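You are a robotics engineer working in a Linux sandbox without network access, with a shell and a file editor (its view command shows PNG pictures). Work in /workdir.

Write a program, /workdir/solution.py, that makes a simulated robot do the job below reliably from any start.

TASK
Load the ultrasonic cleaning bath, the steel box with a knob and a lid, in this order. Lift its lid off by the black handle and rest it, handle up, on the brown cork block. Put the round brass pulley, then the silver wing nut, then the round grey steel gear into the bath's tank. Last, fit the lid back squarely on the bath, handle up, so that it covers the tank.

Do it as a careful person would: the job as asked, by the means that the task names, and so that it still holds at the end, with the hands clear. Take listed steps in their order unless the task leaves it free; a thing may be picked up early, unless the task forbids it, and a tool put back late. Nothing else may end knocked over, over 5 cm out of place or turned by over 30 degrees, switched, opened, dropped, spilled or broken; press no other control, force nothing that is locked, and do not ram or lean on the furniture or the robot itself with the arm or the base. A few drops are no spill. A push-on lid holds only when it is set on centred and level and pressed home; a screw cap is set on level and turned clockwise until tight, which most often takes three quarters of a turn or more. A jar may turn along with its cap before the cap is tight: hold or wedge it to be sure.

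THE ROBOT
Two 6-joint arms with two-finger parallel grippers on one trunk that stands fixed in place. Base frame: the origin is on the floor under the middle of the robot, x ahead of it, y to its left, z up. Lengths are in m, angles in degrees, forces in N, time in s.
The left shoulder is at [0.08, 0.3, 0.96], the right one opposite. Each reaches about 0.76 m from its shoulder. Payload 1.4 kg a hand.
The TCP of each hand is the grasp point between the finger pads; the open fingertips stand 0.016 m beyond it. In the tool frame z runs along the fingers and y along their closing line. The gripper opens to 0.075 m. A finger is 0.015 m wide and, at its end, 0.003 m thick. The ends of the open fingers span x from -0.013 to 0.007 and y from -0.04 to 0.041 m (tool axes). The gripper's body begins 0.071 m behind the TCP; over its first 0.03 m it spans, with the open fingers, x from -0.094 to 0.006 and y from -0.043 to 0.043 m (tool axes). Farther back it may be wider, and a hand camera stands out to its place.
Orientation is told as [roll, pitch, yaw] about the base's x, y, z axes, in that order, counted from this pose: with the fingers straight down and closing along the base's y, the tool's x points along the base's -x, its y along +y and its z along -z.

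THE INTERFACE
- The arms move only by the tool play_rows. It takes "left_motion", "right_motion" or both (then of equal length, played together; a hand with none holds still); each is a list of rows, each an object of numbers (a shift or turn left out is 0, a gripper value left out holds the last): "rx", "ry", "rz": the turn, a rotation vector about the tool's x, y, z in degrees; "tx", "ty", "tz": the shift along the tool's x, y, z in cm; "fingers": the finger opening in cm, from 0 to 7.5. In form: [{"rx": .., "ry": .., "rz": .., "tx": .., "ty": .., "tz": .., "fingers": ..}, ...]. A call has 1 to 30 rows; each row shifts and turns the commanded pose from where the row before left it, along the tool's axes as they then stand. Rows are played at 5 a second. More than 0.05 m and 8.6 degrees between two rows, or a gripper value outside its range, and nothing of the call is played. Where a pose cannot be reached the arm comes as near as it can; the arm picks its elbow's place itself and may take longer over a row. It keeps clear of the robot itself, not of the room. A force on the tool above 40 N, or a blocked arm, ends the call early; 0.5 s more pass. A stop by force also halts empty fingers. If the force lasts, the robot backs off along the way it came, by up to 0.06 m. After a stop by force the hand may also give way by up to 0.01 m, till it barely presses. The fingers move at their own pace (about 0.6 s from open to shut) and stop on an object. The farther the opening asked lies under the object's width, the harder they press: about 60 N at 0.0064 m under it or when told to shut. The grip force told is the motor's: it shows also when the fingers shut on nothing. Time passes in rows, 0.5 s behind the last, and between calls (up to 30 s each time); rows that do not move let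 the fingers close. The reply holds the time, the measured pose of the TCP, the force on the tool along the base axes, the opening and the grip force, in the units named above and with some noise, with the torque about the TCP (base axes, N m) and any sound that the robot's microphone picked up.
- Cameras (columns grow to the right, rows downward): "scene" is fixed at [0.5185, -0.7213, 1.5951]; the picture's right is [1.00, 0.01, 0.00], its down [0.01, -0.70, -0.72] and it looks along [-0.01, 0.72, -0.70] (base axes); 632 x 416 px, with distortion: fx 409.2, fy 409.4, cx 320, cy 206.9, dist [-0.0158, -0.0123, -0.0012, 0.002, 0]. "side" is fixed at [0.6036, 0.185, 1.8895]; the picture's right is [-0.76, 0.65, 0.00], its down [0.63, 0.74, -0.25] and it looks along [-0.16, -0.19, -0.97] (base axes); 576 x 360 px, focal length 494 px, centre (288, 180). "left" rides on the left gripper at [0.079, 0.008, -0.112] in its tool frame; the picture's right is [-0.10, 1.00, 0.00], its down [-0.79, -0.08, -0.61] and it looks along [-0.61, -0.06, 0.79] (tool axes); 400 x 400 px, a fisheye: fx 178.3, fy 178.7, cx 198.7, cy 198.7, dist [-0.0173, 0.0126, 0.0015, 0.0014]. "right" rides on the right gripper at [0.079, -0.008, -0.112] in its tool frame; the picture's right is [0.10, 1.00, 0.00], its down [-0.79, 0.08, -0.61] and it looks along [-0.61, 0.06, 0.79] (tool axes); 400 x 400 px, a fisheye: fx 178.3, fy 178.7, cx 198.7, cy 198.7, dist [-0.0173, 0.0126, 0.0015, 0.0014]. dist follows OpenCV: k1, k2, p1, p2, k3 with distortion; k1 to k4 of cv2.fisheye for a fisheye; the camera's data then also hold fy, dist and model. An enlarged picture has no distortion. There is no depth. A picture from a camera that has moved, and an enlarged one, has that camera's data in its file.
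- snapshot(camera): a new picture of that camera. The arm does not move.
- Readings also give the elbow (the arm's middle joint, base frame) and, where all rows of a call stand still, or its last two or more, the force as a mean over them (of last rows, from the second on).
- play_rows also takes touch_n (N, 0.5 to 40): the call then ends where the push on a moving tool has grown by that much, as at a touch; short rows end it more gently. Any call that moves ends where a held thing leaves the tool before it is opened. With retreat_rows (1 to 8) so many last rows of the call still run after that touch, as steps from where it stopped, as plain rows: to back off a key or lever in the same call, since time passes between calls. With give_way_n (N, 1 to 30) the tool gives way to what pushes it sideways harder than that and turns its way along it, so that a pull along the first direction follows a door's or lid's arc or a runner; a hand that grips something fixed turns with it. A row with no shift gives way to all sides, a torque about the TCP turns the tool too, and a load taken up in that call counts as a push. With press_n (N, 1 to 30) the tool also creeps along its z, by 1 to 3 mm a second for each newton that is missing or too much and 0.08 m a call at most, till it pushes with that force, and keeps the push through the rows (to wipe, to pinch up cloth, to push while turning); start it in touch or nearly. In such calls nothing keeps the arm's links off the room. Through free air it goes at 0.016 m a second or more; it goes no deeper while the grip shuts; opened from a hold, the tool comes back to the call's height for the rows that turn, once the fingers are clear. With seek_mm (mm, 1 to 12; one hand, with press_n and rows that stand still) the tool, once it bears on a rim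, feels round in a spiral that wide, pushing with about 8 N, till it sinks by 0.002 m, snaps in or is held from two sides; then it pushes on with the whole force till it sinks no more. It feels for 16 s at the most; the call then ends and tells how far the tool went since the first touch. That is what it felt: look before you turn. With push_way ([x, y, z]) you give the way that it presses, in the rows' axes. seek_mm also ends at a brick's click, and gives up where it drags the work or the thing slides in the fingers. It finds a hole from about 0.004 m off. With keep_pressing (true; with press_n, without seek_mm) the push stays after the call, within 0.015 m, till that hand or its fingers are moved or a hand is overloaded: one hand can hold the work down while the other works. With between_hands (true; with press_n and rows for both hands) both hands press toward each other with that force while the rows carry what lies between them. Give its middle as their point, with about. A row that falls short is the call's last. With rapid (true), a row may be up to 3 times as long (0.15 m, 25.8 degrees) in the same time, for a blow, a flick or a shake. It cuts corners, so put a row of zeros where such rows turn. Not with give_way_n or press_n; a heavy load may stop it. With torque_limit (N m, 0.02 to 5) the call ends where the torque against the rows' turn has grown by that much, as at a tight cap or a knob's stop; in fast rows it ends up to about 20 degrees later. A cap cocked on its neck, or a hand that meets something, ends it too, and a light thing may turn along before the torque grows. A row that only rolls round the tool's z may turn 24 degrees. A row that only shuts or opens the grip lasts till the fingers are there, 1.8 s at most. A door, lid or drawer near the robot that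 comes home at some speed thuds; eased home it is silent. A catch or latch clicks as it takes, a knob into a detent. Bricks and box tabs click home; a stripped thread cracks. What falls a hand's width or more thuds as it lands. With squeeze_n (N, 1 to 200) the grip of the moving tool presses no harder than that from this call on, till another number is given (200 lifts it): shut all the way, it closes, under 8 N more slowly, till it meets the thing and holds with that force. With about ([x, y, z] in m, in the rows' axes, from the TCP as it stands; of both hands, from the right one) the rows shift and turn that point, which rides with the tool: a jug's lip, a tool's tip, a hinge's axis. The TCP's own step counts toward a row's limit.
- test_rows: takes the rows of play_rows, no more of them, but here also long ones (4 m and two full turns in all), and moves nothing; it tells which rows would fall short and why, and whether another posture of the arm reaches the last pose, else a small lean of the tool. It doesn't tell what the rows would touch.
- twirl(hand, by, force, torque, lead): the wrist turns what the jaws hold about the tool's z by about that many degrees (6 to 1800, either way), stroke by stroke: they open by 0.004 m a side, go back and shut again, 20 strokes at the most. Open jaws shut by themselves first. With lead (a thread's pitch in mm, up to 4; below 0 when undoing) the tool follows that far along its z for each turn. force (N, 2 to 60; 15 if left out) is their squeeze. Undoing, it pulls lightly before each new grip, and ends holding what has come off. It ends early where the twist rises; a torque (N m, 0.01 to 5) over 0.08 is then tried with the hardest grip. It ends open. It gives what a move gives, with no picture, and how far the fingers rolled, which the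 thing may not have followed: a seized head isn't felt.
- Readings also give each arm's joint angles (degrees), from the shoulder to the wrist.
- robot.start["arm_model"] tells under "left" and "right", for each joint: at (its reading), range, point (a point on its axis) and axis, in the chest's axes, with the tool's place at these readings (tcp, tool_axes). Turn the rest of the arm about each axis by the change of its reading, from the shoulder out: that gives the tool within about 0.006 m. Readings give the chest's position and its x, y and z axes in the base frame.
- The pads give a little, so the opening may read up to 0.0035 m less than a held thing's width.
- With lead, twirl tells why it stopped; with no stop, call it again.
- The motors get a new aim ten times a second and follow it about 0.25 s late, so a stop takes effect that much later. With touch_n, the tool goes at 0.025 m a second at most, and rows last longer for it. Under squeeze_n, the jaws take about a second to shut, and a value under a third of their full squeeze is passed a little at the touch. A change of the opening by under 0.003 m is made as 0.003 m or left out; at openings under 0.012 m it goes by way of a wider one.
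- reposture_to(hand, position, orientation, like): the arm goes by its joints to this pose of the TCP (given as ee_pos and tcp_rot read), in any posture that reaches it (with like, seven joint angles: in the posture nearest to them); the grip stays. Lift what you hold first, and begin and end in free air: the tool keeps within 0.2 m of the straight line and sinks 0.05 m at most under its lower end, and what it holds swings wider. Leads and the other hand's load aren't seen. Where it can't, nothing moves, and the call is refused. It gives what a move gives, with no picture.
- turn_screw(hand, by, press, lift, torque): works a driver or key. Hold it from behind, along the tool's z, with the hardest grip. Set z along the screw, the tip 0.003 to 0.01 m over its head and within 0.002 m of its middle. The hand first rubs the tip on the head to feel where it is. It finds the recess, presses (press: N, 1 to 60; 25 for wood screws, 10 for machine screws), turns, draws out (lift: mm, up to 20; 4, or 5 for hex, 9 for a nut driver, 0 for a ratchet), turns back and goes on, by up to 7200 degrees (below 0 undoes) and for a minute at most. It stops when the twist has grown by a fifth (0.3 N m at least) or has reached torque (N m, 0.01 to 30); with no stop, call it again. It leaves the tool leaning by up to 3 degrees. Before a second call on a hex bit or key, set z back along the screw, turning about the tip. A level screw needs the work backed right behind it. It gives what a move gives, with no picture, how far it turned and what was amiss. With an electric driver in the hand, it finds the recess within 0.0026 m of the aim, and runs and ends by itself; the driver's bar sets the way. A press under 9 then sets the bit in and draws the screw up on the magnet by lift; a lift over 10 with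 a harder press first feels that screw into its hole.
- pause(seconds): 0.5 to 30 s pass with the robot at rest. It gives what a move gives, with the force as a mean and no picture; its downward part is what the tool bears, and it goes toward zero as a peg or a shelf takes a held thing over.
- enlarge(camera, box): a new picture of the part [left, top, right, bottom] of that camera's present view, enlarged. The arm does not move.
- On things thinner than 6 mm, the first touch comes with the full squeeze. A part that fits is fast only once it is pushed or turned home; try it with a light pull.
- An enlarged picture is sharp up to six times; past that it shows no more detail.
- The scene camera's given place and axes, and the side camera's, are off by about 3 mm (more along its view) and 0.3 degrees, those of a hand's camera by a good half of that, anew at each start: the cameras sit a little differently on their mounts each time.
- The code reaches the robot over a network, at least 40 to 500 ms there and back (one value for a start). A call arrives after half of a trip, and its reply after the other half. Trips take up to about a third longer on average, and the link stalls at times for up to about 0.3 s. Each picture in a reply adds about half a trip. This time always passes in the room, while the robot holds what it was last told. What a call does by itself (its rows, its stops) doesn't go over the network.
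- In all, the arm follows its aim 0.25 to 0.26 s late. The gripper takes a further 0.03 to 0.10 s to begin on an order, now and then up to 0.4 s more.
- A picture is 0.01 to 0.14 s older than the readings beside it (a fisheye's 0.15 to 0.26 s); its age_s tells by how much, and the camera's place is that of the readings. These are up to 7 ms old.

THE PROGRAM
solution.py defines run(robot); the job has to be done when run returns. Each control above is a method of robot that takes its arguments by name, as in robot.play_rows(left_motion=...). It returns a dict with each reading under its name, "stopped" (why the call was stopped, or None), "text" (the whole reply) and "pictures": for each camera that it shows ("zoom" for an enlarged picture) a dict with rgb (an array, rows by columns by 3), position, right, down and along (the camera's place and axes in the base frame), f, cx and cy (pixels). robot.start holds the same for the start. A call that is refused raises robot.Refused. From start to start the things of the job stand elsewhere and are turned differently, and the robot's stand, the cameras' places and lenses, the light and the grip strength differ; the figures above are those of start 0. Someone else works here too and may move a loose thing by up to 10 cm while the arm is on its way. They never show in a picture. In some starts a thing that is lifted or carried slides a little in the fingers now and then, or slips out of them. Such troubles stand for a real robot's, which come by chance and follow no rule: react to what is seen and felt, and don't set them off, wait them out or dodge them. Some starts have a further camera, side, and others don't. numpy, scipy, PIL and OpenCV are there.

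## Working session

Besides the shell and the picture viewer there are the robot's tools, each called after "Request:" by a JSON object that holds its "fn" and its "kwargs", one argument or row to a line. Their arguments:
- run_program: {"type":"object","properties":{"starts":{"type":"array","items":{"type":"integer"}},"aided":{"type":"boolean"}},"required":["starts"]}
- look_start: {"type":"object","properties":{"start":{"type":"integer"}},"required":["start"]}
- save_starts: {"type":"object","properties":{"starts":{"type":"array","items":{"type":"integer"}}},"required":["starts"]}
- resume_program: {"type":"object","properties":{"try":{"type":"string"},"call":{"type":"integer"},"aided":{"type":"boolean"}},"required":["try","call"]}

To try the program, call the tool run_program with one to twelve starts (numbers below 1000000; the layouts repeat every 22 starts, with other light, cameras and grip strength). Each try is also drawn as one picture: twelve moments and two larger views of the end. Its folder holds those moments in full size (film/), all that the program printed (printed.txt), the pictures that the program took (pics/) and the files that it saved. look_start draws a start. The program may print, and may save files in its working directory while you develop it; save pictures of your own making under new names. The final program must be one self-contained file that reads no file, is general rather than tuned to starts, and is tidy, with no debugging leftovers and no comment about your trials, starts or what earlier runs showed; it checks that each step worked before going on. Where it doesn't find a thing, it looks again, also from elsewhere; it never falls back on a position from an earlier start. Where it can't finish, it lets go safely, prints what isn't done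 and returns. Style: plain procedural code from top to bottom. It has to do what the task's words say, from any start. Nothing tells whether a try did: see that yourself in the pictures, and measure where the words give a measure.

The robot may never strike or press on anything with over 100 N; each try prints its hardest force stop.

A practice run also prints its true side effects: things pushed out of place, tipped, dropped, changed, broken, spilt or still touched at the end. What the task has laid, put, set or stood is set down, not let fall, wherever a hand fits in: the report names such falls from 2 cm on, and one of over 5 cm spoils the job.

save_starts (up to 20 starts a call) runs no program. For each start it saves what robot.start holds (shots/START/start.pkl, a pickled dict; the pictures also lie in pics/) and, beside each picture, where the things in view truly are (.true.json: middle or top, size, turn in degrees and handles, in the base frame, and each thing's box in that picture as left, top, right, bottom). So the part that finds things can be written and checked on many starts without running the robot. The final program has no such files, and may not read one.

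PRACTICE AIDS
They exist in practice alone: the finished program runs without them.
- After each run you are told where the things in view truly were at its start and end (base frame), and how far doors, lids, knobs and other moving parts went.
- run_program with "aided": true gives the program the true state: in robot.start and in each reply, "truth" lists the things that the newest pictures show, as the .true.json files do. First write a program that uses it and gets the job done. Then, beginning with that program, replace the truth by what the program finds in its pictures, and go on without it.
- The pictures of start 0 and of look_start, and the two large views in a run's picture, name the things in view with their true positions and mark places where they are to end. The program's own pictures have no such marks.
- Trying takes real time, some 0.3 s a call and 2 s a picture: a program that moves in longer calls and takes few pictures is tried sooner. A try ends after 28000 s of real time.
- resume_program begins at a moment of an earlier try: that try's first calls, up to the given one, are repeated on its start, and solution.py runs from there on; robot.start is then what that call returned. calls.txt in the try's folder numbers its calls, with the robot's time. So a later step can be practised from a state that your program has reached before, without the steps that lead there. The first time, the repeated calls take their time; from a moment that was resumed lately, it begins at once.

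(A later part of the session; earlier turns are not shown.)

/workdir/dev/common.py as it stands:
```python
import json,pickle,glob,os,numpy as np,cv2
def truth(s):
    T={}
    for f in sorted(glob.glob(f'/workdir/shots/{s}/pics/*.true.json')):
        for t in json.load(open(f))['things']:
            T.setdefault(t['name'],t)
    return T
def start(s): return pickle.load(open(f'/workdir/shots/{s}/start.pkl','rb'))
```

```bash
cd /workdir; cat > dev/mont.py <<'E'
import sys,cv2,numpy as np,os
def mont(files,out,cols=3,w=None,h=None):
    ims=[]
    for f in files:
        im=cv2.imread(f) if isinstance(f,str) else f
        ims.append((im,os.path.basename(f)[:-4] if isinstance(f,str) else ''))
    W=w or max(i.shape[1] for i,_ in ims); H=h or max(i.shape[0] for i,_ in ims)
    cells=[]
    for im,n in ims:
        s=min(W/im.shape[1],H/im.shape[0])
        if w or h: im=cv2.resize(im,(int(im.shape[1]*s),int(im.shape[0]*s)),interpolation=cv2.INTER_AREA if s<1 else cv2.INTER_CUBIC)
        c=np.zeros((H,W,3),np.uint8); c[:im.shape[0],:im.shape[1]]=im
        cv2.putText(c,n,(3,14),0,0.5,(0,255,255),1); cells.append(c)
    while len(cells)%cols: cells.append(np.zeros((H,W,3),np.uint8))
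    cv2.imwrite(out,np.vstack([np.hstack(cells[i:i+cols]) for i in range(0,len(cells),cols)]),[1,90])
if __name__=='__main__':
    a=sys.argv
    wh=a[3].split('x') if 'x' in a[3] and a[3][0].isdigit() and '/' not in a[3] and '.' not in a[3] else None
    if wh: mont(a[4:],a[1],int(a[2]),int(wh[0]),int(wh[1]))
    else: mont(a[3:],a[1],int(a[2]))
E
python3 dev/mont.py dev/o.jpg 3 runs/004_start0/pics/0{15,16,17,18,19,20}_zoom.png
```

```text
(no output)
```

View /workdir/dev/o.jpg

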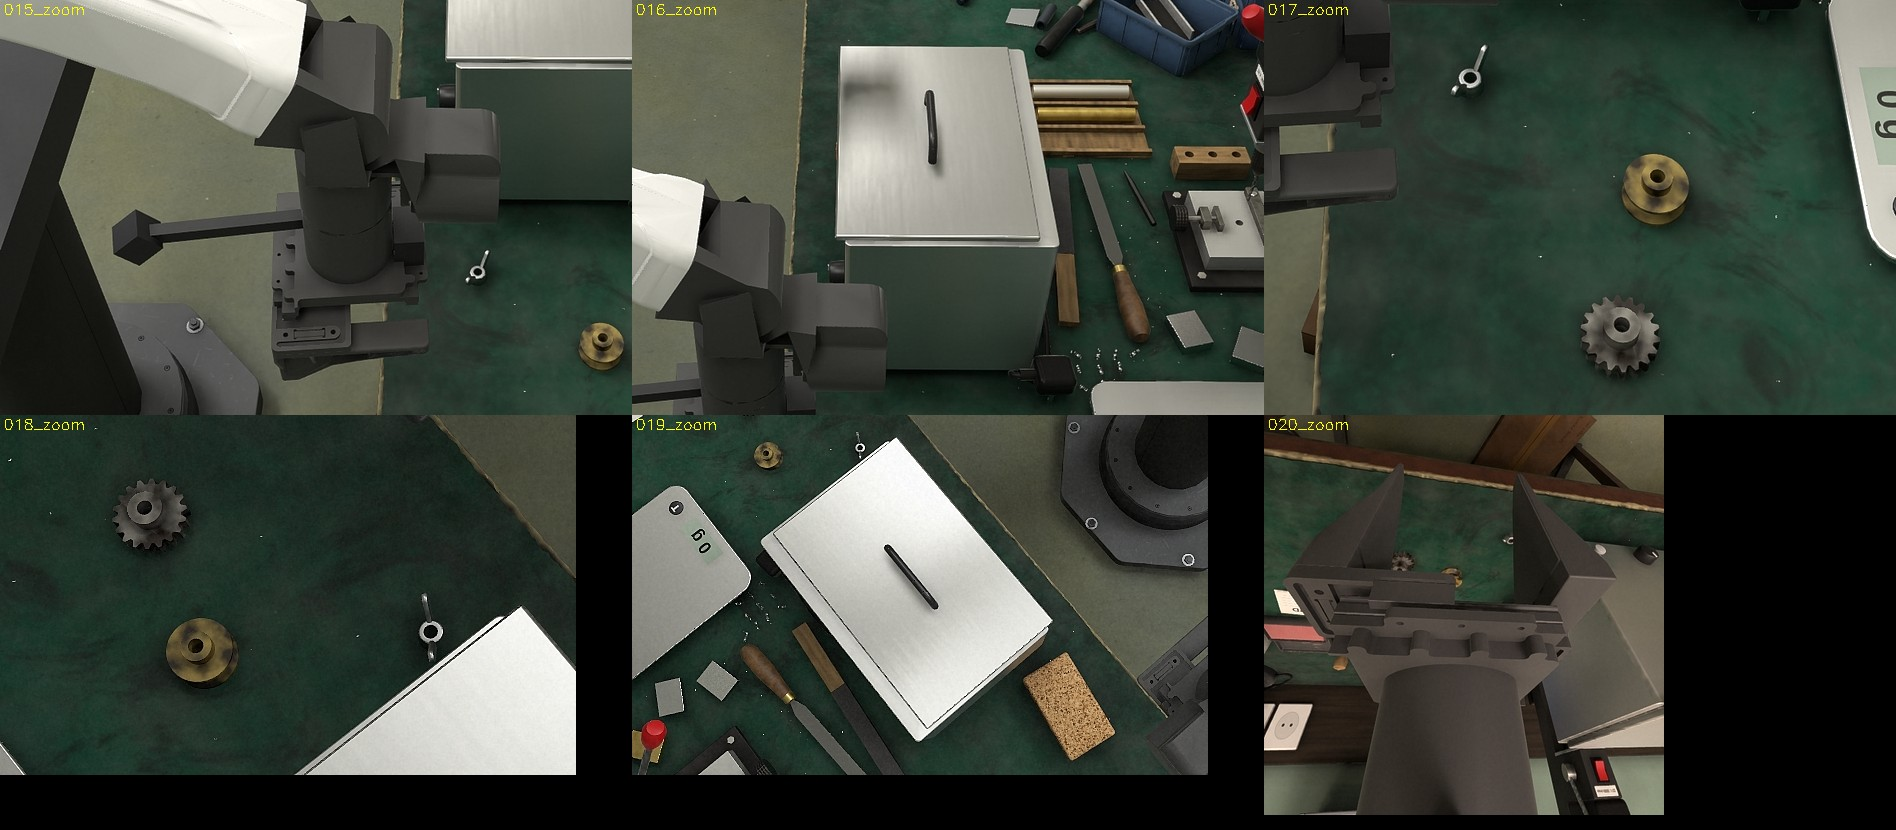

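```bash
cd /workdir; cat > dev/base0.py <<'E'
import numpy as np, cv2, pickle, json
from scipy.spatial.transform import Rotation
DOWN = np.diag([-1.0, 1.0, -1.0])
SIDE = {'left': 1.0, 'right': -1.0}
LO = np.radians([-148, -88, 2, -88, 2, -118]); HI = np.radians([173, 118, 175, 88, 178, 118])
UPPER, FORE, WRIST = 0.264, 0.2523, 0.074
KNUCKLE = np.array([-0.044, 0.0, -0.1663])
FORE_BEND = np.radians(13.75)
def rot(axis, a):
    return Rotation.from_rotvec(np.multiply.outer(a, axis)).as_matrix()
X, Y, Z = np.eye(3)
def fk(arm, q):
    q = np.asarray(q, float); s = SIDE[arm]
    R = rot(Z, -s*q[..., 0])
    sh = np.array([0.06, 0.3*s, 0.96]) + R @ (0.02*X)
    el = sh + R @ rot(Y, q[..., 1]) @ (UPPER*Z)
    wr = el + R @ rot(Y, q[..., 1]+q[..., 2]-FORE_BEND) @ (FORE*Z)
    Rw = R @ rot(Y, q[..., 1]+q[..., 2]+q[..., 3]-np.pi)
    kn = wr - Rw @ (WRIST*Z)
    Rt = Rw @ rot(X, s*(q[..., 4]-np.pi/2)) @ rot(Z, s*q[..., 5]) @ DOWN
    return kn - Rt @ KNUCKLE, Rt, (sh, el, wr, kn, Rw)
def ik(arm, p, Rt):
    s = SIDE[arm]
    kn = p + Rt @ KNUCKLE - np.array([0.06, 0.3*s, 0.96])
    pan = np.arctan2(kn[..., 1], kn[..., 0])
    M = rot(Z, -pan) @ Rt @ DOWN
    pitch = np.arctan2(M[..., 0, 2], M[..., 2, 2]); yaw = -np.arcsin(np.clip(M[..., 1, 2],-1,1)); roll = np.arctan2(M[..., 1, 0], M[..., 1, 1])
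    r = np.hypot(kn[..., 0], kn[..., 1]) - 0.02 + WRIST*np.sin(pitch); h = kn[..., 2] + WRIST*np.cos(pitch)
    c = (r*r+h*h-UPPER**2-FORE**2)/(2*UPPER*FORE)
    bend = np.arccos(np.clip(c, -1, 1))
    lift = np.arctan2(r, h) - np.arctan2(FORE*np.sin(bend), UPPER+FORE*np.cos(bend))
    el = bend+FORE_BEND
    q = np.stack([-s*pan, lift, el, pitch+np.pi-lift-el, s*yaw+np.pi/2, s*roll], -1)
    return q, (np.abs(c) < 1) & np.all((q > LO) & (q < HI), -1)
def pose(r, arm):
    return np.array(r[arm+'_ee_pos']), Rotation.from_euler('xyz', r[arm+'_tcp_rot'], degrees=True).as_matrix() @ DOWN
def joints(r, arm):
    return np.radians(np.delete(r[arm+'_joint angles'], 2))
def rows_through(p, R, poses, step=0.04, turn=7.0):
    rows = []
    for p1, R1 in poses:
        v = Rotation.from_matrix(R.T @ R1).as_rotvec()
        n = max(1, int(np.ceil(max(np.linalg.norm(p1-p)/step, np.degrees(np.linalg.norm(v))/turn))))
        d = (p1-p)/n
        for _ in range(n):
            t = R.T @ d*100
            rows.append(dict(zip(('tx','ty','tz','rx','ry','rz'), map(float, np.r_[t, np.degrees(v)/n]))))
            R = R @ Rotation.from_rotvec(v/n).as_matrix()
        p = p1
    return rows
S = {}
def play(robot, arm, rows, **kw):
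    for i in range(0, len(rows), 30):
        r = robot.play_rows(**{arm+'_motion': rows[i:i+30]}, **kw); S['r'] = r
        extra = [k for k in r if 'reach' in k or 'sound' in k]
        if extra: print('   NOTE', {k: r[k] for k in extra})
        if r['stopped']: print('   STOP', r['stopped']); break
    return r
def line(robot, arm, p, R, step=0.04, **kw):
    return play(robot, arm, rows_through(*pose(S['r'], arm), [(np.array(p), R)], step), **kw)
def swing(robot, arm, p, R):
    q0 = joints(S['r'], arm); q1, ok = ik(arm, np.array(p), R)
    assert ok, np.degrees(q1)
    n = int(np.abs(q1-q0).max()/np.radians(5))+1
    P, Rs, _ = fk(arm, np.linspace(q0, q1, n+1)[1:])
    return play(robot, arm, rows_through(*pose(S['r'], arm), zip(P, Rs)))
def project(pic, P):
    d = (np.asarray(P)-pic['position']) @ np.array([pic['right'], pic['down'], pic['along']]).T
    x, y, z = np.moveaxis(d, -1, 0)
    if pic.get('model') == 'fisheye':
        r = np.hypot(x, y)+1e-12; t = np.arctan2(r, z); k = pic['dist']
        g = t*(1+k[0]*t**2+k[1]*t**4+k[2]*t**6+k[3]*t**8)/r; x, y = x*g, y*g
    else:
        x, y = x/z, y/z
        if 'dist' in pic:
            k1, k2, p1, p2, k3 = pic['dist']; r2 = x*x+y*y; g = 1+k1*r2+k2*r2**2+k3*r2**3
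            x, y = x*g+2*p1*x*y+p2*(r2+2*x*x), y*g+p1*(r2+2*y*y)+2*p2*x*y
    return np.stack([pic['f']*x+pic['cx'], pic.get('fy', pic['f'])*y+pic['cy']], -1)
def zoom(robot, cam, P, pic=None):
    pic = pic or robot.start['pictures'][cam]
    uv = project(pic, P); h, w = pic['rgb'].shape[:2]
    a = np.clip(uv.min(0), 0, [w-9, h-9]); b = np.clip(uv.max(0), a+8, [w, h])
    return robot.enlarge(camera=cam, box=[int(a[0]), int(a[1]), int(b[0]), int(b[1])])['pictures']['zoom']
def cube(c, r):
    return np.array(c)+np.array([[i, j, k] for i in (-1, 1) for j in (-1, 1) for k in (-1, 1)])*r
def tool(azim, tilt, roll):
    return rot(Z, np.radians(azim)) @ rot(Y, -np.radians(tilt)) @ rot(Z, np.radians(roll)) @ DOWN
E
python3 - <<'E'
import sys; sys.path.insert(0,'dev')
from common import *; from base0 import *
for s in (0,1,7,8,10,11):
    d=start(s)
    for arm in ('left','right'):
        q=np.radians(np.delete(d['arm_model'][arm]['at'],2)); p,R,_=fk(arm,q); p0,R0=pose(d,arm)
        print(s,arm,(p-p0).round(4),np.degrees(Rotation.from_matrix(R.T@R0).as_rotvec()).round(2),np.degrees(ik(arm,p0,R0)[0]-q).round(2), np.degrees(q).round())
E
```

```text
0 left [-0.0001  0.0002 -0.0002] [-0.02  0.01  0.04] [ 0.04  0.02 -0.06  0.05  0.02 -0.  ] [ 0. 27. 93. 60. 90. -0.]
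0 right [ 0.0001 -0.0001  0.    ] [0.01 0.04 0.03] [ 0.01  0.02 -0.02  0.04  0.01  0.04] [ 0. 27. 93. 60. 90. -0.]
1 left [-0. -0.  0.] [ 0.02 -0.03 -0.  ] [-0.01 -0.02  0.04 -0.05 -0.02 -0.01] [-0. 27. 93. 60. 90. -0.]
1 right [ 0.     -0.0002 -0.0001] [-0.04  0.02  0.05] [-0.    0.01 -0.03  0.04 -0.04  0.05] [-0. 27. 93. 59. 90. -0.]
7 left [ 0.      0.0001 -0.0001] [-0.    0.01  0.03] [ 0.02 -0.01 -0.01  0.03  0.01 -0.01] [-36.   2.  91.  88.  90. -36.]
7 right [-0.0001  0.      0.0001] [ 0.03 -0.06 -0.03] [ 0.02 -0.03  0.05 -0.08  0.03 -0.01] [-0. 27. 93. 60. 90. -0.]
8 left [ 0.  0. -0.] [0.03 0.04 0.  ] [-0.    0.03 -0.04  0.05 -0.01 -0.  ] [-36.   1.  91.  88.  91. -36.]
8 right [0.0002 0.0001 0.0001] [-0.05  0.03  0.04] [-0.04 -0.01  0.03  0.   -0.05  0.  ] [ 0. 27. 93. 60. 90. -0.]
10 left [ 0.     -0.0002 -0.0001] [0.02 0.01 0.02] [-0.03 -0.   -0.01  0.02 -0.02 -0.05] [-0. 27. 93. 60. 90. -0.]
10 right [-0.0001  0.     -0.0001] [ 0.04 -0.03  0.01] [ 0.02 -0.01 -0.   -0.01  0.04  0.03] [  0.   8. 118.  54.  90.  -0.]
11 left [ 0.0003 -0.0002 -0.    ] [-0.03 -0.04  0.05] [-0.01 -0.09  0.09 -0.04  0.03 -0.06] [ -0.   8. 118.  53.  91.  -0.]
11 right [ 0.0002 -0.0002 -0.0001] [0.01 0.01 0.03] [ 0.03 -0.04  0.04  0.01  0.01  0.06] [-0. 27. 93. 60. 90. -0.]
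```

```bash
cd /workdir; cat dev/base0.py > solution.py; cat >> solution.py <<'E'
def run(robot):
    S['r']=robot.start
    def show(arm,tag):
        r=S['r']; p,R=pose(r,arm); pf,Rf,_=fk(arm,joints(r,arm))
        print(tag,r['time_s'],p,r[arm+'_tcp_rot'],r[arm+'_joint angles'],'fkerr',(pf-p).round(4),np.degrees(Rotation.from_matrix(Rf.T@R).magnitude()).round(2),r[arm+'_contact_force'],r[arm+'_gripper_width'])
    log=[]
    def shots(arm,tag,rad=0.14):
        p,R=pose(S['r'],arm)
        for cam in ('side','scene'):
            z=zoom(robot,cam,cube(p+R@[-0.02,0,-0.12],rad)); log.append((tag,cam,z,p,R,joints(S['r'],arm)))
    line(robot,'right',[0.36,-0.3,0.98],DOWN); show('right','up')
    for roll,w in ((0,7.5),(90,7.5),(-90,7.5),(0,0),(90,0)):
        swing(robot,'right',[0.62,-0.3,1.15],tool(0,90,roll)); play(robot,'right',[{'fingers':w}]); show('right','roll%d'%roll); shots('right','r%d_%d'%(roll,w))
    swing(robot,'right',[0.55,-0.25,1.15],tool(40,90,0)); show('right','yaw')
    swing(robot,'right',[0.35,-0.4,1.05],tool(-20,20,0))
    line(robot,'left',[0.36,0.3,0.98],DOWN); show('left','up')
    swing(robot,'left',[0.55,0.25,1.15],tool(-40,90,0)); show('left','yaw')
    pickle.dump(log,open('log.pkl','wb'))
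E
```

```text
(no output)
```

Request:
{"fn": "run_program", "kwargs": {
  "starts": [3],
  "aided": true
}}

```text
start 3: the program ran to its end; ended at 58 s after 26 calls; force stops 0; side effects: none; picture: runs/005_start3/film.png
truly, at the start (base frame, m): bath lid middle [0.54, -0.04, 0.976], turned -90.0 degrees; sanding block middle [0.495, 0.188, 0.795], turned -79.0 degrees; brass pulley middle [0.552, -0.378, 0.79], turned 32.0 degrees; wing nut middle [0.493, -0.28, 0.79], turned -11.0 degrees; steel gear middle [0.484, -0.378, 0.789], turned 103.0 degrees; ultrasonic bath middle [0.552, -0.04, 0.87], turned -90.0 degrees; ultrasonic bath power button middle [0.462, -0.135, 0.806], slid to -0.0 (shut 0.0, open 0.002); ultrasonic bath timer knob middle [0.456, -0.074, 0.812], turned to 0.0 degrees (shut 0.0, open 270.0); large screwdriver middle [0.544, 0.543, 0.792], turned -112.0 degrees; bath plug middle [0.652, -0.194, 0.8], turned -85.0 degrees; t-handle key middle [0.595, 0.485, 0.784], turned -35.0 degrees; bath cord middle [0.646, -0.145, 0.794]; digital scale tare button middle [0.709, -0.33, 0.799], slid to -0.0 (shut 0.0, open 0.002); sheet offcut middle [0.696, 0.405, 0.781], turned -90.0 degrees; small screwdriver middle [0.539, 0.606, 0.786], turned -128.0 degrees; black lever middle [0.605, 0.552, 0.787], turned -162.0 degrees
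truly, at the end (base frame, m): bath lid middle [0.54, -0.04, 0.976], turned -90.0 degrees; sanding block middle [0.495, 0.188, 0.795], turned -79.0 degrees; brass pulley middle [0.552, -0.378, 0.79], turned 32.0 degrees; wing nut middle [0.493, -0.28, 0.79], turned -11.0 degrees; steel gear middle [0.484, -0.378, 0.789], turned 103.0 degrees; ultrasonic bath middle [0.552, -0.04, 0.87], turned -90.0 degrees; ultrasonic bath power button middle [0.462, -0.135, 0.806], slid to -0.0 (shut 0.0, open 0.002); aluminium bar middle [0.745, 0.239, 0.791], turned 87.0 degrees; brass bar middle [0.745, 0.196, 0.791], turned 86.0 degrees; bar tray middle [0.745, 0.197, 0.785], turned -90.0 degrees; drill switch middle [0.839, 0.0, 0.972], turned to 0.0 degrees (shut 0.0, open 24.0); sheet offcut middle [0.696, 0.405, 0.781], turned -90.0 degrees; drill lever middle [0.836, -0.045, 1.043], turned to -0.0 degrees (shut 0.0, open 72.0); spacer tube middle [0.726, 0.402, 0.787], turned -117.0 degrees; t-handle key middle [0.595, 0.485, 0.784], turned -35.0 degrees; ultrasonic bath timer knob middle [0.456, -0.074, 0.812], turned to 0.0 degrees (shut 0.0, open 270.0)
truly, parts that move: ultrasonic bath power button slides from 0 (shut) to 2 (open) mm: -0 at the start, -0 to -0 on the way, -0 at the end; ultrasonic bath timer knob turns from 0 (shut) to 270 (open) degrees: 0 at the start, 0 to 0 on the way, 0 at the end; digital scale tare button slides from 0 (shut) to 2 (open) mm: -0 at the start, -0 to -0 on the way, -0 at the end; drill lever turns from 0 (shut) to 72 (open) degrees: -0 at the start, -0 to -0 on the way, -0 at the end; tailstock handwheel turns from 0 (shut) to 360 (open) degrees: -0 at the start, -0 to -0 on the way, -0 at the end; feed handwheel turns from 0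 (shut) to 360 (open) degrees: 0 at the start, 0 to 0 on the way, 0 at the end; drill switch turns from 0 (shut) to 24 (open) degrees: 0 at the start, 0 to 0 on the way, 0 at the end
up 1.4 [ 0.3599 -0.2997  0.9751] [0.3, 0.9, 0.1] [-0.1, 16.7, 0.0, 86.7, 77.6, 89.7, -0.2] fkerr [ 0.0001 -0.0001 -0.0002] 0.1 [0.0, -0.6, -3.2] 0.0749
roll0 7.5 [ 0.6178 -0.3009  1.1526] [-55.0, -89.8, 55.0] [-0.1, 10.1, 0.0, 98.8, -18.8, 89.9, -0.2] fkerr [0.     0.0001 0.0002] 0.04 [4.5, -0.7, 1.1] 0.0749
roll90 14.5 [ 0.6179 -0.2998  1.163 ] [-91.6, -0.3, 89.9] [6.5, 12.2, 0.0, 105.7, -29.6, 96.6, -89.9] fkerr [0.0001 0.0001 0.0002] 0.09 [-0.6, -0.9, 2.1] 0.0749
roll-90 26.1 [ 0.6207 -0.2985  1.149 ] [89.9, -0.9, -90.1] [-6.1, 13.0, 0.0, 106.1, -29.1, 84.0, 89.1] fkerr [0.0001 0.0001 0.0008] 0.1 [0.0, 1.2, 1.4] 0.0749
roll0 33.5 [ 0.6231 -0.3008  1.1343] [25.2, -88.3, -25.2] [-0.2, 11.8, 0.0, 99.6, -19.9, 89.8, 0.7] fkerr [ 0.     -0.      0.0003] 0.04 [1.7, -1.1, -1.3] 0.0
roll90 40.7 [ 0.6171 -0.3013  1.1629] [-91.1, 0.1, 90.1] [6.2, 11.8, 0.0, 105.7, -28.7, 96.1, -90.2] fkerr [-0.      0.      0.0006] 0.1 [1.2, 0.5, 2.1] 0.0
yaw 46.8 [ 0.5536 -0.2489  1.1438] [-38.6, -89.5, 78.4] [-8.5, 5.6, 0.0, 105.7, -20.7, 41.7, -0.8] fkerr [-0.0001  0.0003 -0.0001] 0.04 [0.1, 1.0, 0.4] 0.0
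up 53.1 [0.3587 0.302  0.975 ] [0.2, 0.8, 0.0] [-0.2, 16.2, 0.0, 87.3, 77.3, 90.2, -0.2] fkerr [-0.0001 -0.0002 -0.    ] 0.0 [-5.3, 0.4, -3.4] 0.0749
yaw 58.1 [0.5504 0.2478 1.1533] [-76.0, -89.6, 36.2] [-8.5, 4.8, 0.0, 104.7, -19.4, 41.7, 0.3] fkerr [ 0.0002 -0.0002  0.0002] 0.03 [3.1, -1.0, 0.2] 0.0749
```

```bash
cd /workdir; python3 - <<'E'
import sys; sys.path.insert(0,'dev')
from base0 import *; from mont import mont
log=pickle.load(open('runs/005_start3/log.pkl','rb'))
ims=[]
for tag,cam,z,p,R,q in log:
    if cam!='side' or tag in ('r-90_7',): continue
    # rectify to tool plane
    n=3000
    a=np.arange(-0.16,0.14,1/n); b=np.arange(-0.27,0.04,1/n)
    A,B=np.meshgrid(a,b)
    ax=1 if tag.startswith('r0') else 0
    P=np.zeros(A.shape+(3,)); P[...,ax]=A; P[...,2]=B
    if ax==1: P[...,0]=-0.03
    uv=project(z,p+P@R.T).astype(np.float32)
    im=cv2.remap(z['rgb'][:,:,::-1],uv[...,0],uv[...,1],cv2.INTER_CUBIC)
    im=(255*(im/255.)**0.55).astype(np.uint8)
    for v in np.arange(-0.16,0.14,0.02):
        x=int((v+0.16)*n); im[::4,x]=(0,255,255); cv2.putText(im,'%d'%round(v*100),(x+2,925),0,0.5,(0,0,255),2)
    for v in np.arange(-0.26,0.04,0.02):
        y=int((v+0.27)*n); im[y,::4]=(0,255,255); cv2.putText(im,'%d'%round(v*100),(2,y-2),0,0.5,(0,0,255),2)
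    ims.append(im)
mont(ims,'dev/o.jpg',2)
E
```

```text
(no output)
```

View /workdir/dev/o.jpg

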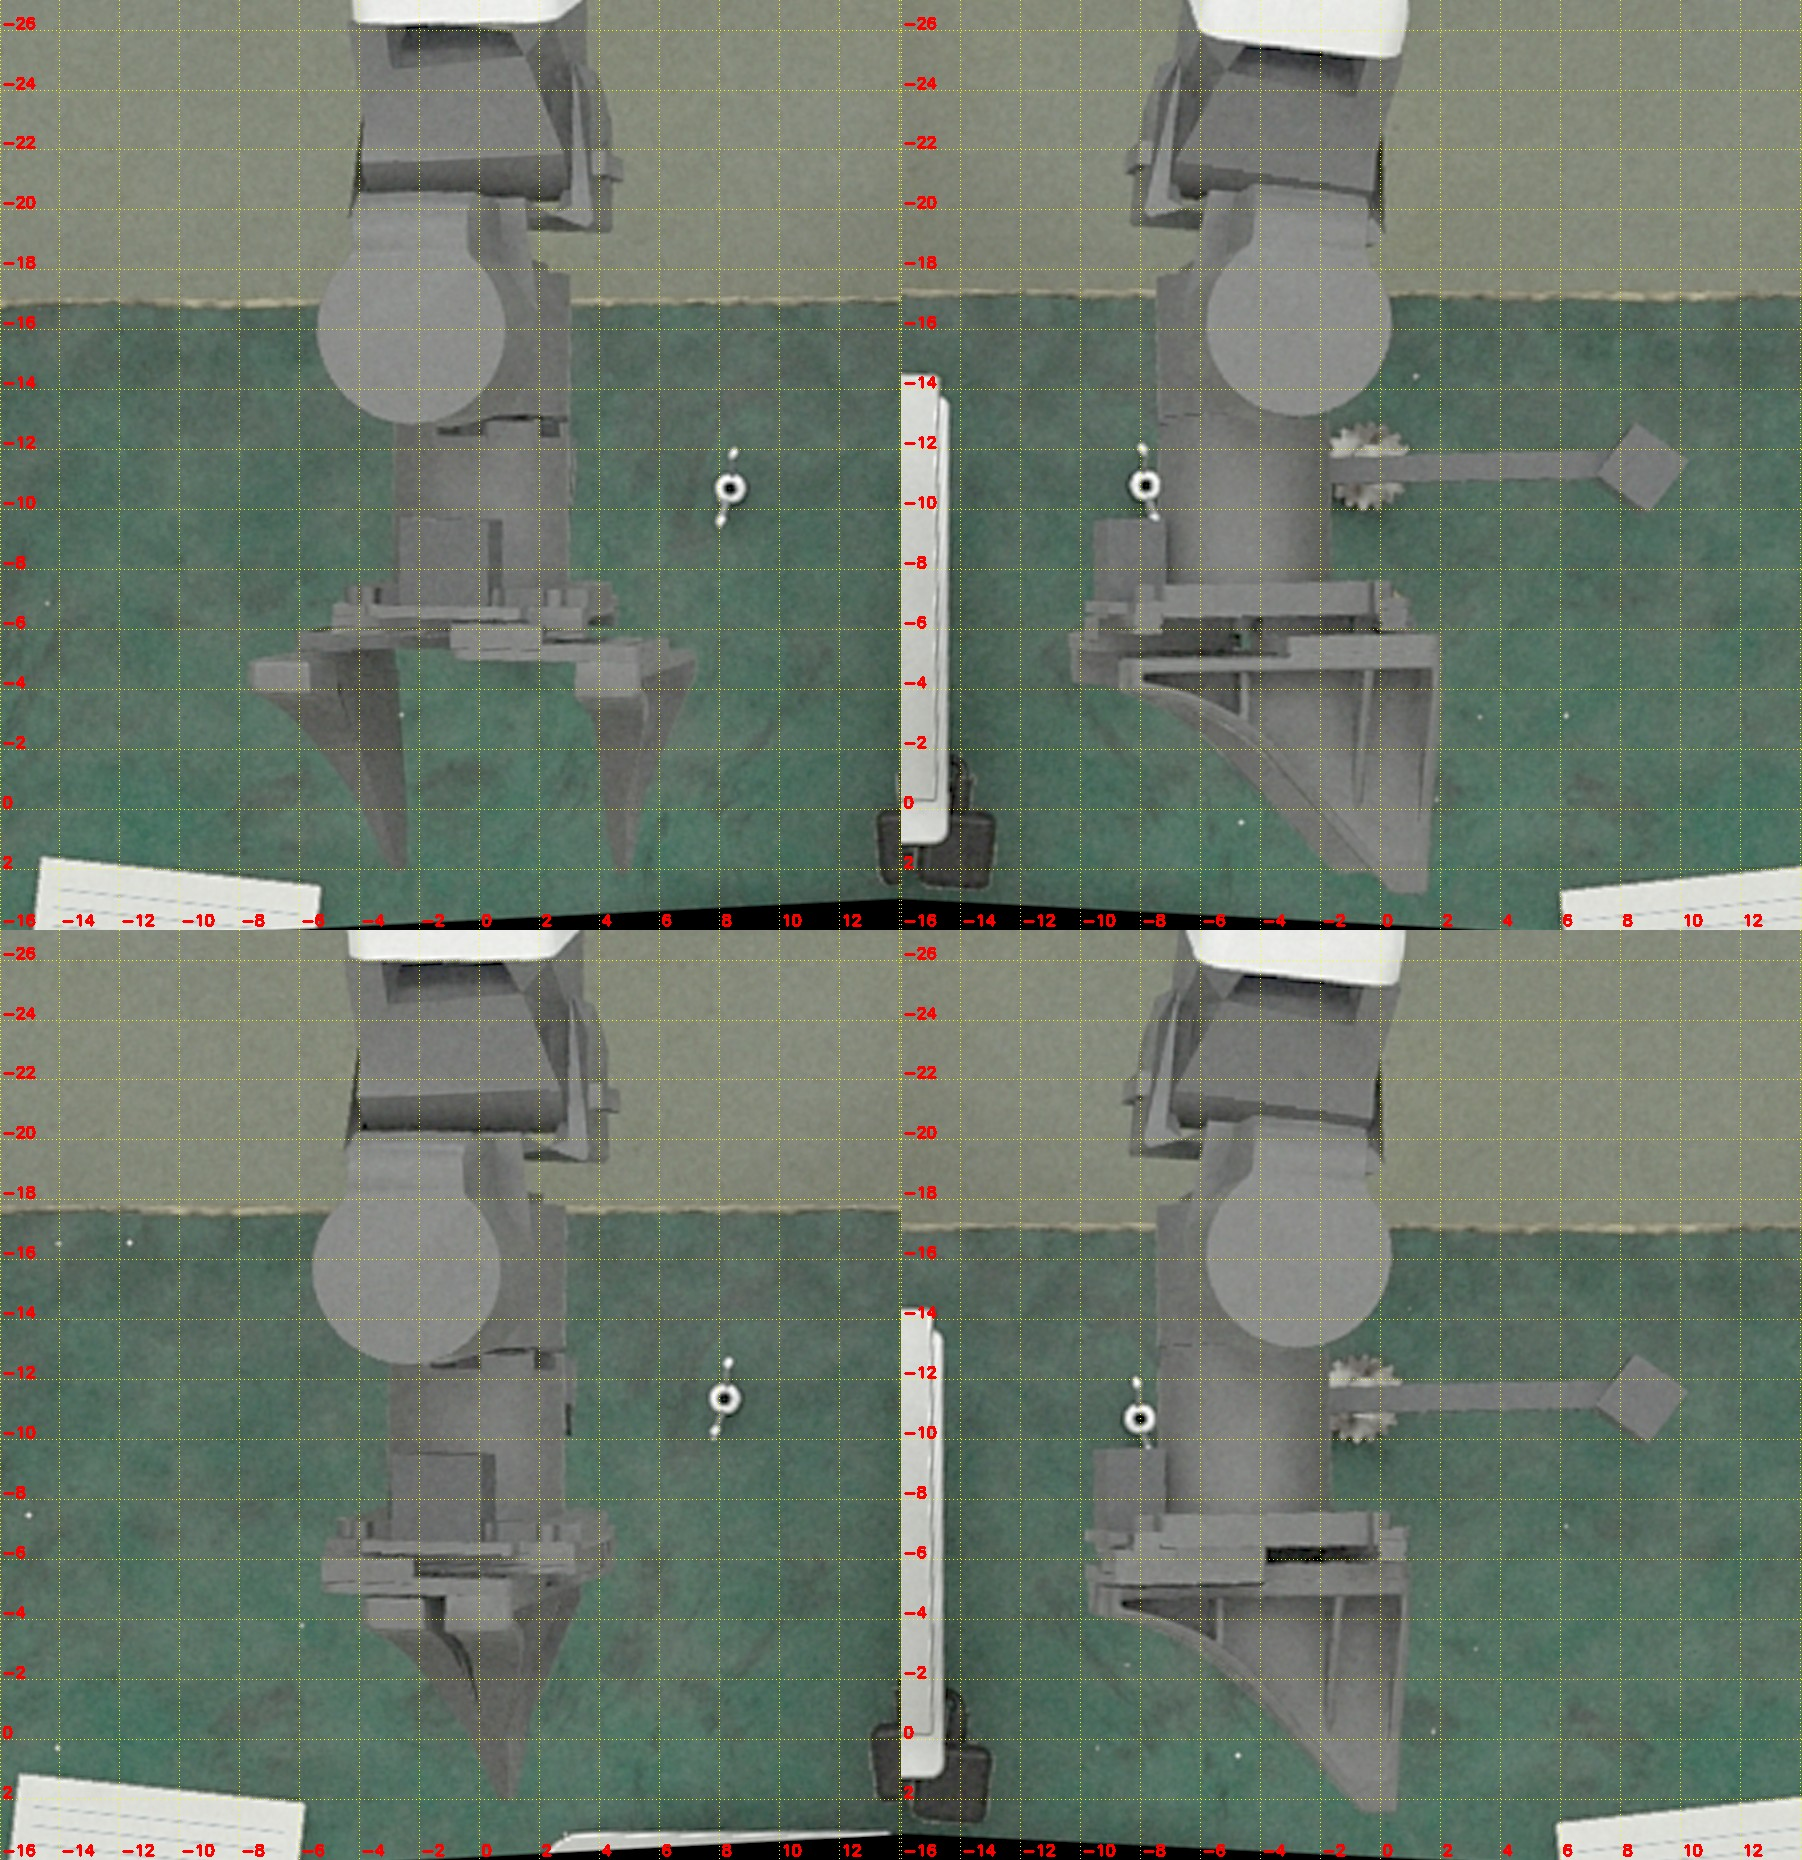

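```bash
cd /workdir; python3 - <<'E'
import sys; sys.path.insert(0,'dev')
from base0 import *
def grasp(bar_yaw,beta,alpha): return rot(Z,np.radians(bar_yaw))@rot(X,np.radians(beta))@rot(Y,-np.radians(alpha))@DOWN
for p in ([0.54,-0.04,0.986],[0.59,0.01,0.986],[0.595,-0.079,0.986]):
  for lift in (0,0.04):
    print(p,lift)
    for beta in range(0,70,10):
        print(beta,[ (lambda q,ok: '%3d/%4d'%(np.degrees(q[2]),np.degrees(q[5])) if ok else '   ---  ')(*ik('left',np.array(p)+[0,0,lift],grasp(-90,beta,alpha))) for alpha in range(0,60,10)])
E
```

```text
[0.54, -0.04, 0.986] 0
0 ['   ---  ', '   ---  ', '   ---  ', '   ---  ', '   ---  ', '   ---  ']
10 ['   ---  ', '   ---  ', '   ---  ', '   ---  ', '   ---  ', ' 38/ -53']
20 ['   ---  ', '   ---  ', '   ---  ', '   ---  ', ' 46/ -56', ' 60/ -56']
30 ['   ---  ', '   ---  ', ' 37/ -56', ' 55/ -58', ' 66/ -59', ' 75/ -59']
40 ['   ---  ', ' 45/ -56', ' 62/ -59', ' 73/ -61', ' 81/ -63', ' 86/ -63']
50 [' 48/ -55', ' 65/ -59', ' 77/ -63', ' 86/ -65', ' 92/ -67', ' 96/ -67']
60 [' 66/ -60', ' 79/ -64', ' 89/ -68', ' 96/ -70', '101/ -72', '104/ -72']
[0.54, -0.04, 0.986] 0.04
0 ['   ---  ', '   ---  ', '   ---  ', '   ---  ', '   ---  ', '   ---  ']
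10 ['   ---  ', '   ---  ', '   ---  ', '   ---  ', '   ---  ', '   ---  ']
20 ['   ---  ', '   ---  ', '   ---  ', '   ---  ', ' 23/ -56', ' 48/ -56']
30 ['   ---  ', '   ---  ', '   ---  ', ' 40/ -58', ' 56/ -59', ' 66/ -59']
40 ['   ---  ', ' 20/ -56', ' 50/ -59', ' 63/ -61', ' 73/ -63', ' 79/ -63']
50 [' 31/ -55', ' 56/ -59', ' 69/ -63', ' 79/ -65', ' 85/ -67', ' 90/ -67']
60 [' 58/ -60', ' 73/ -64', ' 83/ -68', ' 90/ -70', ' 96/ -72', ' 99/ -72']
[0.59, 0.01, 0.986] 0
0 ['   ---  ', '   ---  ', '   ---  ', '   ---  ', '   ---  ', '   ---  ']
10 ['   ---  ', '   ---  ', '   ---  ', '   ---  ', '   ---  ', '   ---  ']
20 ['   ---  ', '   ---  ', '   ---  ', '   ---  ', '   ---  ', ' 41/ -63']
30 ['   ---  ', '   ---  ', ' 18/ -62', ' 44/ -64', ' 56/ -65', ' 63/ -65']
40 ['   ---  ', ' 42/ -62', ' 57/ -65', ' 67/ -67', ' 73/ -68', ' 78/ -68']
50 [' 50/ -61', ' 65/ -65', ' 75/ -68', ' 82/ -70', ' 86/ -71', ' 89/ -72']
60 [' 68/ -66', ' 79/ -70', ' 87/ -72', ' 93/ -74', ' 96/ -75', ' 98/ -76']
[0.59, 0.01, 0.986] 0.04
0 ['   ---  ', '   ---  ', '   ---  ', '   ---  ', '   ---  ', '   ---  ']
10 ['   ---  ', '   ---  ', '   ---  ', '   ---  ', '   ---  ', '   ---  ']
20 ['   ---  ', '   ---  ', '   ---  ', '   ---  ', '   ---  ', '   ---  ']
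30 ['   ---  ', '   ---  ', '   ---  ', '   ---  ', ' 42/ -65', ' 52/ -65']
40 ['   ---  ', '   ---  ', ' 44/ -65', ' 56/ -67', ' 64/ -68', ' 70/ -68']
50 [' 35/ -61', ' 55/ -65', ' 66/ -68', ' 74/ -70', ' 80/ -71', ' 83/ -72']
60 [' 60/ -66', ' 73/ -70', ' 81/ -72', ' 87/ -74', ' 91/ -75', ' 93/ -76']
[0.595, -0.079, 0.986] 0
0 ['   ---  ', '   ---  ', '   ---  ', '   ---  ', '   ---  ', '   ---  ']
10 ['   ---  ', '   ---  ', '   ---  ', '   ---  ', '   ---  ', '   ---  ']
20 ['   ---  ', '   ---  ', '   ---  ', '   ---  ', '   ---  ', '   ---  ']
30 ['   ---  ', '   ---  ', '   ---  ', '   ---  ', '   ---  ', ' 38/ -59']
40 ['   ---  ', '   ---  ', '   ---  ', ' 32/ -61', ' 49/ -62', ' 59/ -63']
50 ['   ---  ', '   ---  ', ' 43/ -63', ' 57/ -65', ' 66/ -67', ' 72/ -67']
60 ['   ---  ', ' 46/ -65', ' 62/ -68', ' 72/ -70', ' 78/ -72', ' 82/ -72']
[0.595, -0.079, 0.986] 0.04
0 ['   ---  ', '   ---  ', '   ---  ', '   ---  ', '   ---  ', '   ---  ']
10 ['   ---  ', '   ---  ', '   ---  ', '   ---  ', '   ---  ', '   ---  ']
20 ['   ---  ', '   ---  ', '   ---  ', '   ---  ', '   ---  ', '   ---  ']
30 ['   ---  ', '   ---  ', '   ---  ', '   ---  ', '   ---  ', '   ---  ']
40 ['   ---  ', '   ---  ', '   ---  ', '   ---  ', ' 34/ -62', ' 48/ -63']
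50 ['   ---  ', '   ---  ', ' 20/ -63', ' 47/ -65', ' 58/ -67', ' 65/ -67']
60 ['   ---  ', ' 33/ -65', ' 54/ -68', ' 65/ -70', ' 72/ -72', ' 76/ -72']
```

```bash
cd /workdir; cat >> dev/base0.py <<'E'
def grasp(bar_yaw,beta,alpha): return rot(Z,np.radians(bar_yaw))@rot(X,np.radians(beta))@rot(Y,-np.radians(alpha))@DOWN
CMD = {}
def line(robot, arm, p, R, step=0.04, **kw):
    r = play(robot, arm, rows_through(*CMD.get(arm, pose(S['r'], arm)), [(np.array(p), R)], step), **kw)
    CMD[arm] = pose(r, arm) if r['stopped'] else (np.array(p), R)
    return r
def swing(robot, arm, p, R):
    c = CMD.get(arm, pose(S['r'], arm))
    q0, _ = ik(arm, *c); q1, ok = ik(arm, np.array(p), R)
    assert ok, np.degrees(q1)
    n = int(np.abs(q1-q0).max()/np.radians(5))+1
    P, Rs, _ = fk(arm, np.linspace(q0, q1, n+1)[1:])
    r = play(robot, arm, rows_through(*c, zip(P, Rs)))
    CMD[arm] = pose(r, arm) if r['stopped'] else (np.array(p), R)
    return r
def show(arm,tag):
    r=S['r']; p,R=pose(r,arm); c=CMD.get(arm,(p,R))
    print(tag,r['time_s'],p,'lag',((p-c[0])*1000).round(1),np.degrees(Rotation.from_matrix(R@c[1].T).as_rotvec()).round(1),r[arm+'_joint angles'],r[arm+'_contact_force'],r[arm+'_gripper_width'],r[arm+'_grasp_force'])
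def true(r,name):
    return next((t for t in r['truth'] if t['name']==name),None)
E
cat dev/base0.py > solution.py; cat >> solution.py <<'E'
def run(robot):
    S['r']=robot.start; log=[]
    def shots(tag,c,rad=0.16,hand='left'):
        for cam in ('side','scene'):
            z=zoom(robot,cam,cube(c,rad)); log.append((tag,cam,z,None,S['r']))
        r=robot.snapshot(camera=hand); log.append((tag,hand,r['pictures'][hand],r['truth'],S['r']))
        print('   lid',true(r,'bath lid'))
    line(robot,'left',[0.36,0.3,0.98],DOWN); show('left','up')
    H=np.array([0.54,-0.04,0.986]); R=grasp(-90,38,36)
    swing(robot,'left',[0.42,0.15,1.08],R); show('left','via')
    line(robot,'left',H-R[:,2]*0.08,R); play(robot,'left',[{'fingers':3.5}]); show('left','pre'); shots('pre',H)
    line(robot,'left',H-R[:,2]*0.03,R,0.01); show('left','pre2'); shots('pre2',H,0.08)
    line(robot,'left',H,R,0.005); show('left','at'); shots('at',H,0.08)
    play(robot,'left',[{'fingers':0}]); show('left','shut'); shots('shut',H,0.08)
    line(robot,'left',H+[0,0,0.04],R,0.01); show('left','lift'); shots('lift',H)
    line(robot,'left',[0.45,0.25,1.06],R,0.02); show('left','aside'); shots('aside',[0.45,0.25,1.06]); shots('tank',[0.55,-0.04,0.9])
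    line(robot,'right',[0.36,-0.3,0.98],DOWN)
    swing(robot,'right',[0.42,-0.05,1.1],tool(70,50,0)); show('right','look'); shots('r1',[0.55,-0.04,0.9],0.1,'right')
    swing(robot,'right',[0.42,-0.02,0.98],tool(85,90,0)) if False else None
    swing(robot,'left',[0.45,0.3,1.15],rot(Y,np.radians(-60))@R); show('left','tip'); shots('tip',[0.45,0.3,1.15],0.16,'right')
    pickle.dump(log,open('log.pkl','wb'))
E
```

```text
(no output)
```

Request:
{"fn": "run_program", "kwargs": {
  "starts": [3],
  "aided": true
}}

```text
start 3: the program ran to its end; ended at 52 s after 39 calls; force stops 0; side effects: bath lid is still touched; picture: runs/006_start3/film.png
truly, at the start (base frame, m): bath lid middle [0.54, -0.04, 0.976], turned -90.0 degrees; sanding block middle [0.495, 0.188, 0.795], turned -79.0 degrees; brass pulley middle [0.552, -0.378, 0.79], turned 32.0 degrees; wing nut middle [0.493, -0.28, 0.79], turned -11.0 degrees; steel gear middle [0.484, -0.378, 0.789], turned 103.0 degrees; ultrasonic bath middle [0.552, -0.04, 0.87], turned -90.0 degrees; ultrasonic bath power button middle [0.462, -0.135, 0.806], slid to -0.0 (shut 0.0, open 0.002); ultrasonic bath timer knob middle [0.456, -0.074, 0.812], turned to 0.0 degrees (shut 0.0, open 270.0); large screwdriver middle [0.544, 0.543, 0.792], turned -112.0 degrees; bath plug middle [0.652, -0.194, 0.8], turned -85.0 degrees; t-handle key middle [0.595, 0.485, 0.784], turned -35.0 degrees; bath cord middle [0.646, -0.145, 0.794]; digital scale tare button middle [0.709, -0.33, 0.799], slid to -0.0 (shut 0.0, open 0.002); sheet offcut middle [0.696, 0.405, 0.781], turned -90.0 degrees; small screwdriver middle [0.539, 0.606, 0.786], turned -128.0 degrees; black lever middle [0.605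, 0.552, 0.787], turned -162.0 degrees
truly, at the end (base frame, m): bath lid middle [0.491, 0.286, 1.094], turned -86.0 degrees; sanding block middle [0.495, 0.188, 0.795], turned -79.0 degrees; brass pulley middle [0.552, -0.378, 0.79], turned 32.0 degrees; wing nut middle [0.493, -0.28, 0.79], turned -11.0 degrees; steel gear middle [0.484, -0.378, 0.789], turned 103.0 degrees; ultrasonic bath middle [0.552, -0.04, 0.87], turned -90.0 degrees; ultrasonic bath timer knob middle [0.456, -0.074, 0.812], turned to 0.0 degrees (shut 0.0, open 270.0); large screwdriver middle [0.544, 0.543, 0.792], turned -112.0 degrees; bath cord middle [0.646, -0.145, 0.794]; t-handle key middle [0.595, 0.485, 0.784], turned -35.0 degrees; bath plug middle [0.652, -0.194, 0.8], turned -85.0 degrees; sheet offcut middle [0.696, 0.405, 0.781], turned -90.0 degrees; emery stick middle [0.691, -0.005, 0.785], turned 85.0 degrees; spacer tube middle [0.726, 0.402, 0.787], turned -117.0 degrees; aluminium bar middle [0.745, 0.239, 0.791], turned 87.0 degrees; drill lever middle [0.836, -0.045, 1.043], turned to -0.0 degrees (shut 0.0, open 72.0)
truly, parts that move: ultrasonic bath power button slides from 0 (shut) to 2 (open) mm: -0 at the start, -0 to -0 on the way, -0 at the end; ultrasonic bath timer knob turns from 0 (shut) to 270 (open) degrees: 0 at the start, 0 to 0 on the way, 0 at the end; digital scale tare button slides from 0 (shut) to 2 (open) mm: -0 at the start, -0 to -0 on the way, -0 at the end; drill switch turns from 0 (shut) to 24 (open) degrees: 0 at the start, 0 to 0 on the way, 0 at the end; drill lever turns from 0 (shut) to 72 (open) degrees: -0 at the start, -0 to -0 on the way, -0 at the end; table clamp screw turns from 0 (shut) to 360 (open) degrees: 0 at the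 start, 0 to 0 on the way, 0 at the end; drill quill slides from 0 (shut) to 36 (open) mm: -0 at the start, -0 to -0 on the way, -0 at the end
4, 0.986]]}
pre2 16.1 [ 0.5242 -0.0197  1.0162] lag [-0.9  2.7 11.1] [-0.4 -1.  -0. ] [35.2, 25.9, 0.0, 80.1, 23.5, 79.0, -62.6] [-5.4, 4.6, -0.8] 0.035 0.0
   lid {'name': 'bath lid', 'centre': [0.543, -0.043, 0.976], 'size': [0.262, 0.168, 0.031], 'yaw': -90.0, 'tilt': 0, 'foot_top_z': [0.96, 0.991], 'handles': [[0.543, -0.043, 0.986]]}
at 20.4 [ 0.5477 -0.0423  1.0174] lag [ 7.7 -2.3 31.4] [-2.6 -4.3 -0.2] [35.8, 31.1, 0.0, 74.9, 19.4, 79.4, -62.5] [-4.6, 3.4, 1.7] 0.0347 0.1
   lid {'name': 'bath lid', 'centre': [0.543, -0.043, 0.976], 'size': [0.262, 0.168, 0.031], 'yaw': -90.0, 'tilt': 0, 'foot_top_z': [0.96, 0.991], 'handles': [[0.543, -0.043, 0.986]]}
shut 23.8 [ 0.5452 -0.0403  1.0116] lag [ 5.2 -0.3 25.6] [-1.6 -3.4 -0.3] [35.8, 31.2, 0.0, 75.1, 20.5, 79.6, -62.8] [-4.8, 3.6, 1.6] 0.0073 51.6
   lid {'name': 'bath lid', 'centre': [0.552, -0.041, 0.976], 'size': [0.262, 0.168, 0.031], 'yaw': -90.0, 'tilt': 0, 'foot_top_z': [0.96, 0.991], 'handles': [[0.552, -0.041, 0.986]]}
lift 27.7 [ 0.5383 -0.0361  1.019 ] lag [-1.7  3.9 -7. ] [0.8 0.7 0.2] [35.9, 32.9, 0.0, 67.5, 31.2, 79.7, -62.0] [-1.6, 1.0, -2.3] 0.0073 52.0
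   lid {'name': 'bath lid', 'centre': [0.543, -0.037, 0.982], 'size': [0.262, 0.168, 0.031], 'yaw': -89.0, 'tilt': 3, 'foot_top_z': [0.96, 1.004], 'handles': [[0.543, -0.037, 0.992]]}
aside 33.8 [0.4488 0.2515 1.0479] lag [ -1.2   1.5 -12.1] [0.8 2.4 0.9] [-2.1, -4.2, 0.0, 104.2, 45.4, 54.0, -91.8] [2.1, -1.8, -2.0] 0.0073 52.3
   lid {'name': 'bath lid', 'centre': [0.451, 0.239, 1.014], 'size': [0.262, 0.168, 0.031], 'yaw': -85.0, 'tilt': 4, 'foot_top_z': [0.989, 1.039], 'handles': [[0.452, 0.239, 1.024]]}
   lid {'name': 'bath lid', 'centre': [0.451, 0.239, 1.014], 'size': [0.262, 0.168, 0.031], 'yaw': -85.0, 'tilt': 4, 'foot_top_z': [0.989, 1.039], 'handles': [[0.452, 0.239, 1.024]]}
look 43.1 [ 0.42   -0.0503  1.0915] lag [ 0.  -0.3 -8.5] [-1.1  1.3 -0.8] [25.9, 12.5, 0.0, 74.2, 54.2, 58.6, -31.5] [-1.7, -0.1, -3.5] 0.0749 0.1
   lid {'name': 'bath lid', 'centre': [0.451, 0.239, 1.013], 'size': [0.262, 0.168, 0.031], 'yaw': -85.0, 'tilt': 4, 'foot_top_z': [0.988, 1.039], 'handles': [[0.452, 0.239, 1.024]]}
tip 49.8 [0.4551 0.2997 1.1303] lag [  5.1  -0.3 -19.7] [-1.5  4.6  0.2] [-14.6, -18.4, 0.0, 145.2, -42.5, 39.8, -86.5] [4.1, -0.9, -1.1] 0.0073 51.9
   lid {'name': 'bath lid', 'centre': [0.491, 0.286, 1.094], 'size': [0.262, 0.168, 0.031], 'yaw': -86.0, 'tilt': 55, 'foot_top_z': [1.004, 1.184], 'handles': [[0.483, 0.286, 1.1]]}
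```

```bash
cd /workdir; head -5 runs/006_start3/printed.txt | cut -c1-200; python3 - <<'E'
import sys; sys.path.insert(0,'dev')
from base0 import *; from mont import mont
log=pickle.load(open('runs/006_start3/log.pkl','rb'))
ims=[]
for tag,cam,z,t,r in log:
    if tag in('pre','pre2','at','shut'):
        im=z['rgb'][:,:,::-1].copy(); cv2.putText(im,tag+' '+cam,(5,35),0,0.7,(0,0,255),2); ims.append(im)
mont(ims,'dev/o.jpg',3,560,380)
ims=[]
for tag,cam,z,t,r in log:
    if tag in('aside','tank','r1','tip'):
        im=z['rgb'][:,:,::-1].copy(); cv2.putText(im,tag+' '+cam,(5,35),0,0.7,(0,0,255),2); ims.append(im)
mont(ims,'dev/o2.jpg',3,560,380)
E
```

```text
up 1.4 [0.3596 0.3019 0.9749] lag [-0.4  1.9 -5.1] [0.  0.7 0. ] [-0.3, 16.4, 0.0, 87.0, 77.3, 90.0, -0.3] [-2.9, 0.3, -4.1] 0.0749 0.1
via 8.4 [0.4209 0.1527 1.0778] lag [ 0.9  2.7 -2.2] [0.3 0.5 0.9] [18.4, -10.0, 0.0, 105.3, 39.2, 67.1, -73.7] [-1.7, -0.3, -3.4] 0.0749 0.0
pre 11.9 [0.5005 0.0081 1.0401] lag [0.3 1.1 3.1] [-0.2 -0.3 -0.2] [33.9, 18.2, 0.0, 84.9, 27.2, 77.7, -63.5] [-1.5, 1.5, 0.4] 0.035 0.2
   lid {'name': 'bath lid', 'centre': [0.54, -0.04, 0.976], 'size': [0.262, 0.168, 0.031], 'yaw': -90.0, 'tilt': 0, 'foot_top_z': [0.96, 0.991], 'handles': [[0.54, -0.04, 0.986]]}
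pre2 16.1 [ 0.5242 -0.0197  1.0162] lag [-0.9  2.7 11.1] [-0.4 -1.  -0. ] [35.2, 25.9, 0.0, 80.1, 23.5, 79.0, -62.6] [-5.4, 4.6, -0.8] 0.035 0.0
```

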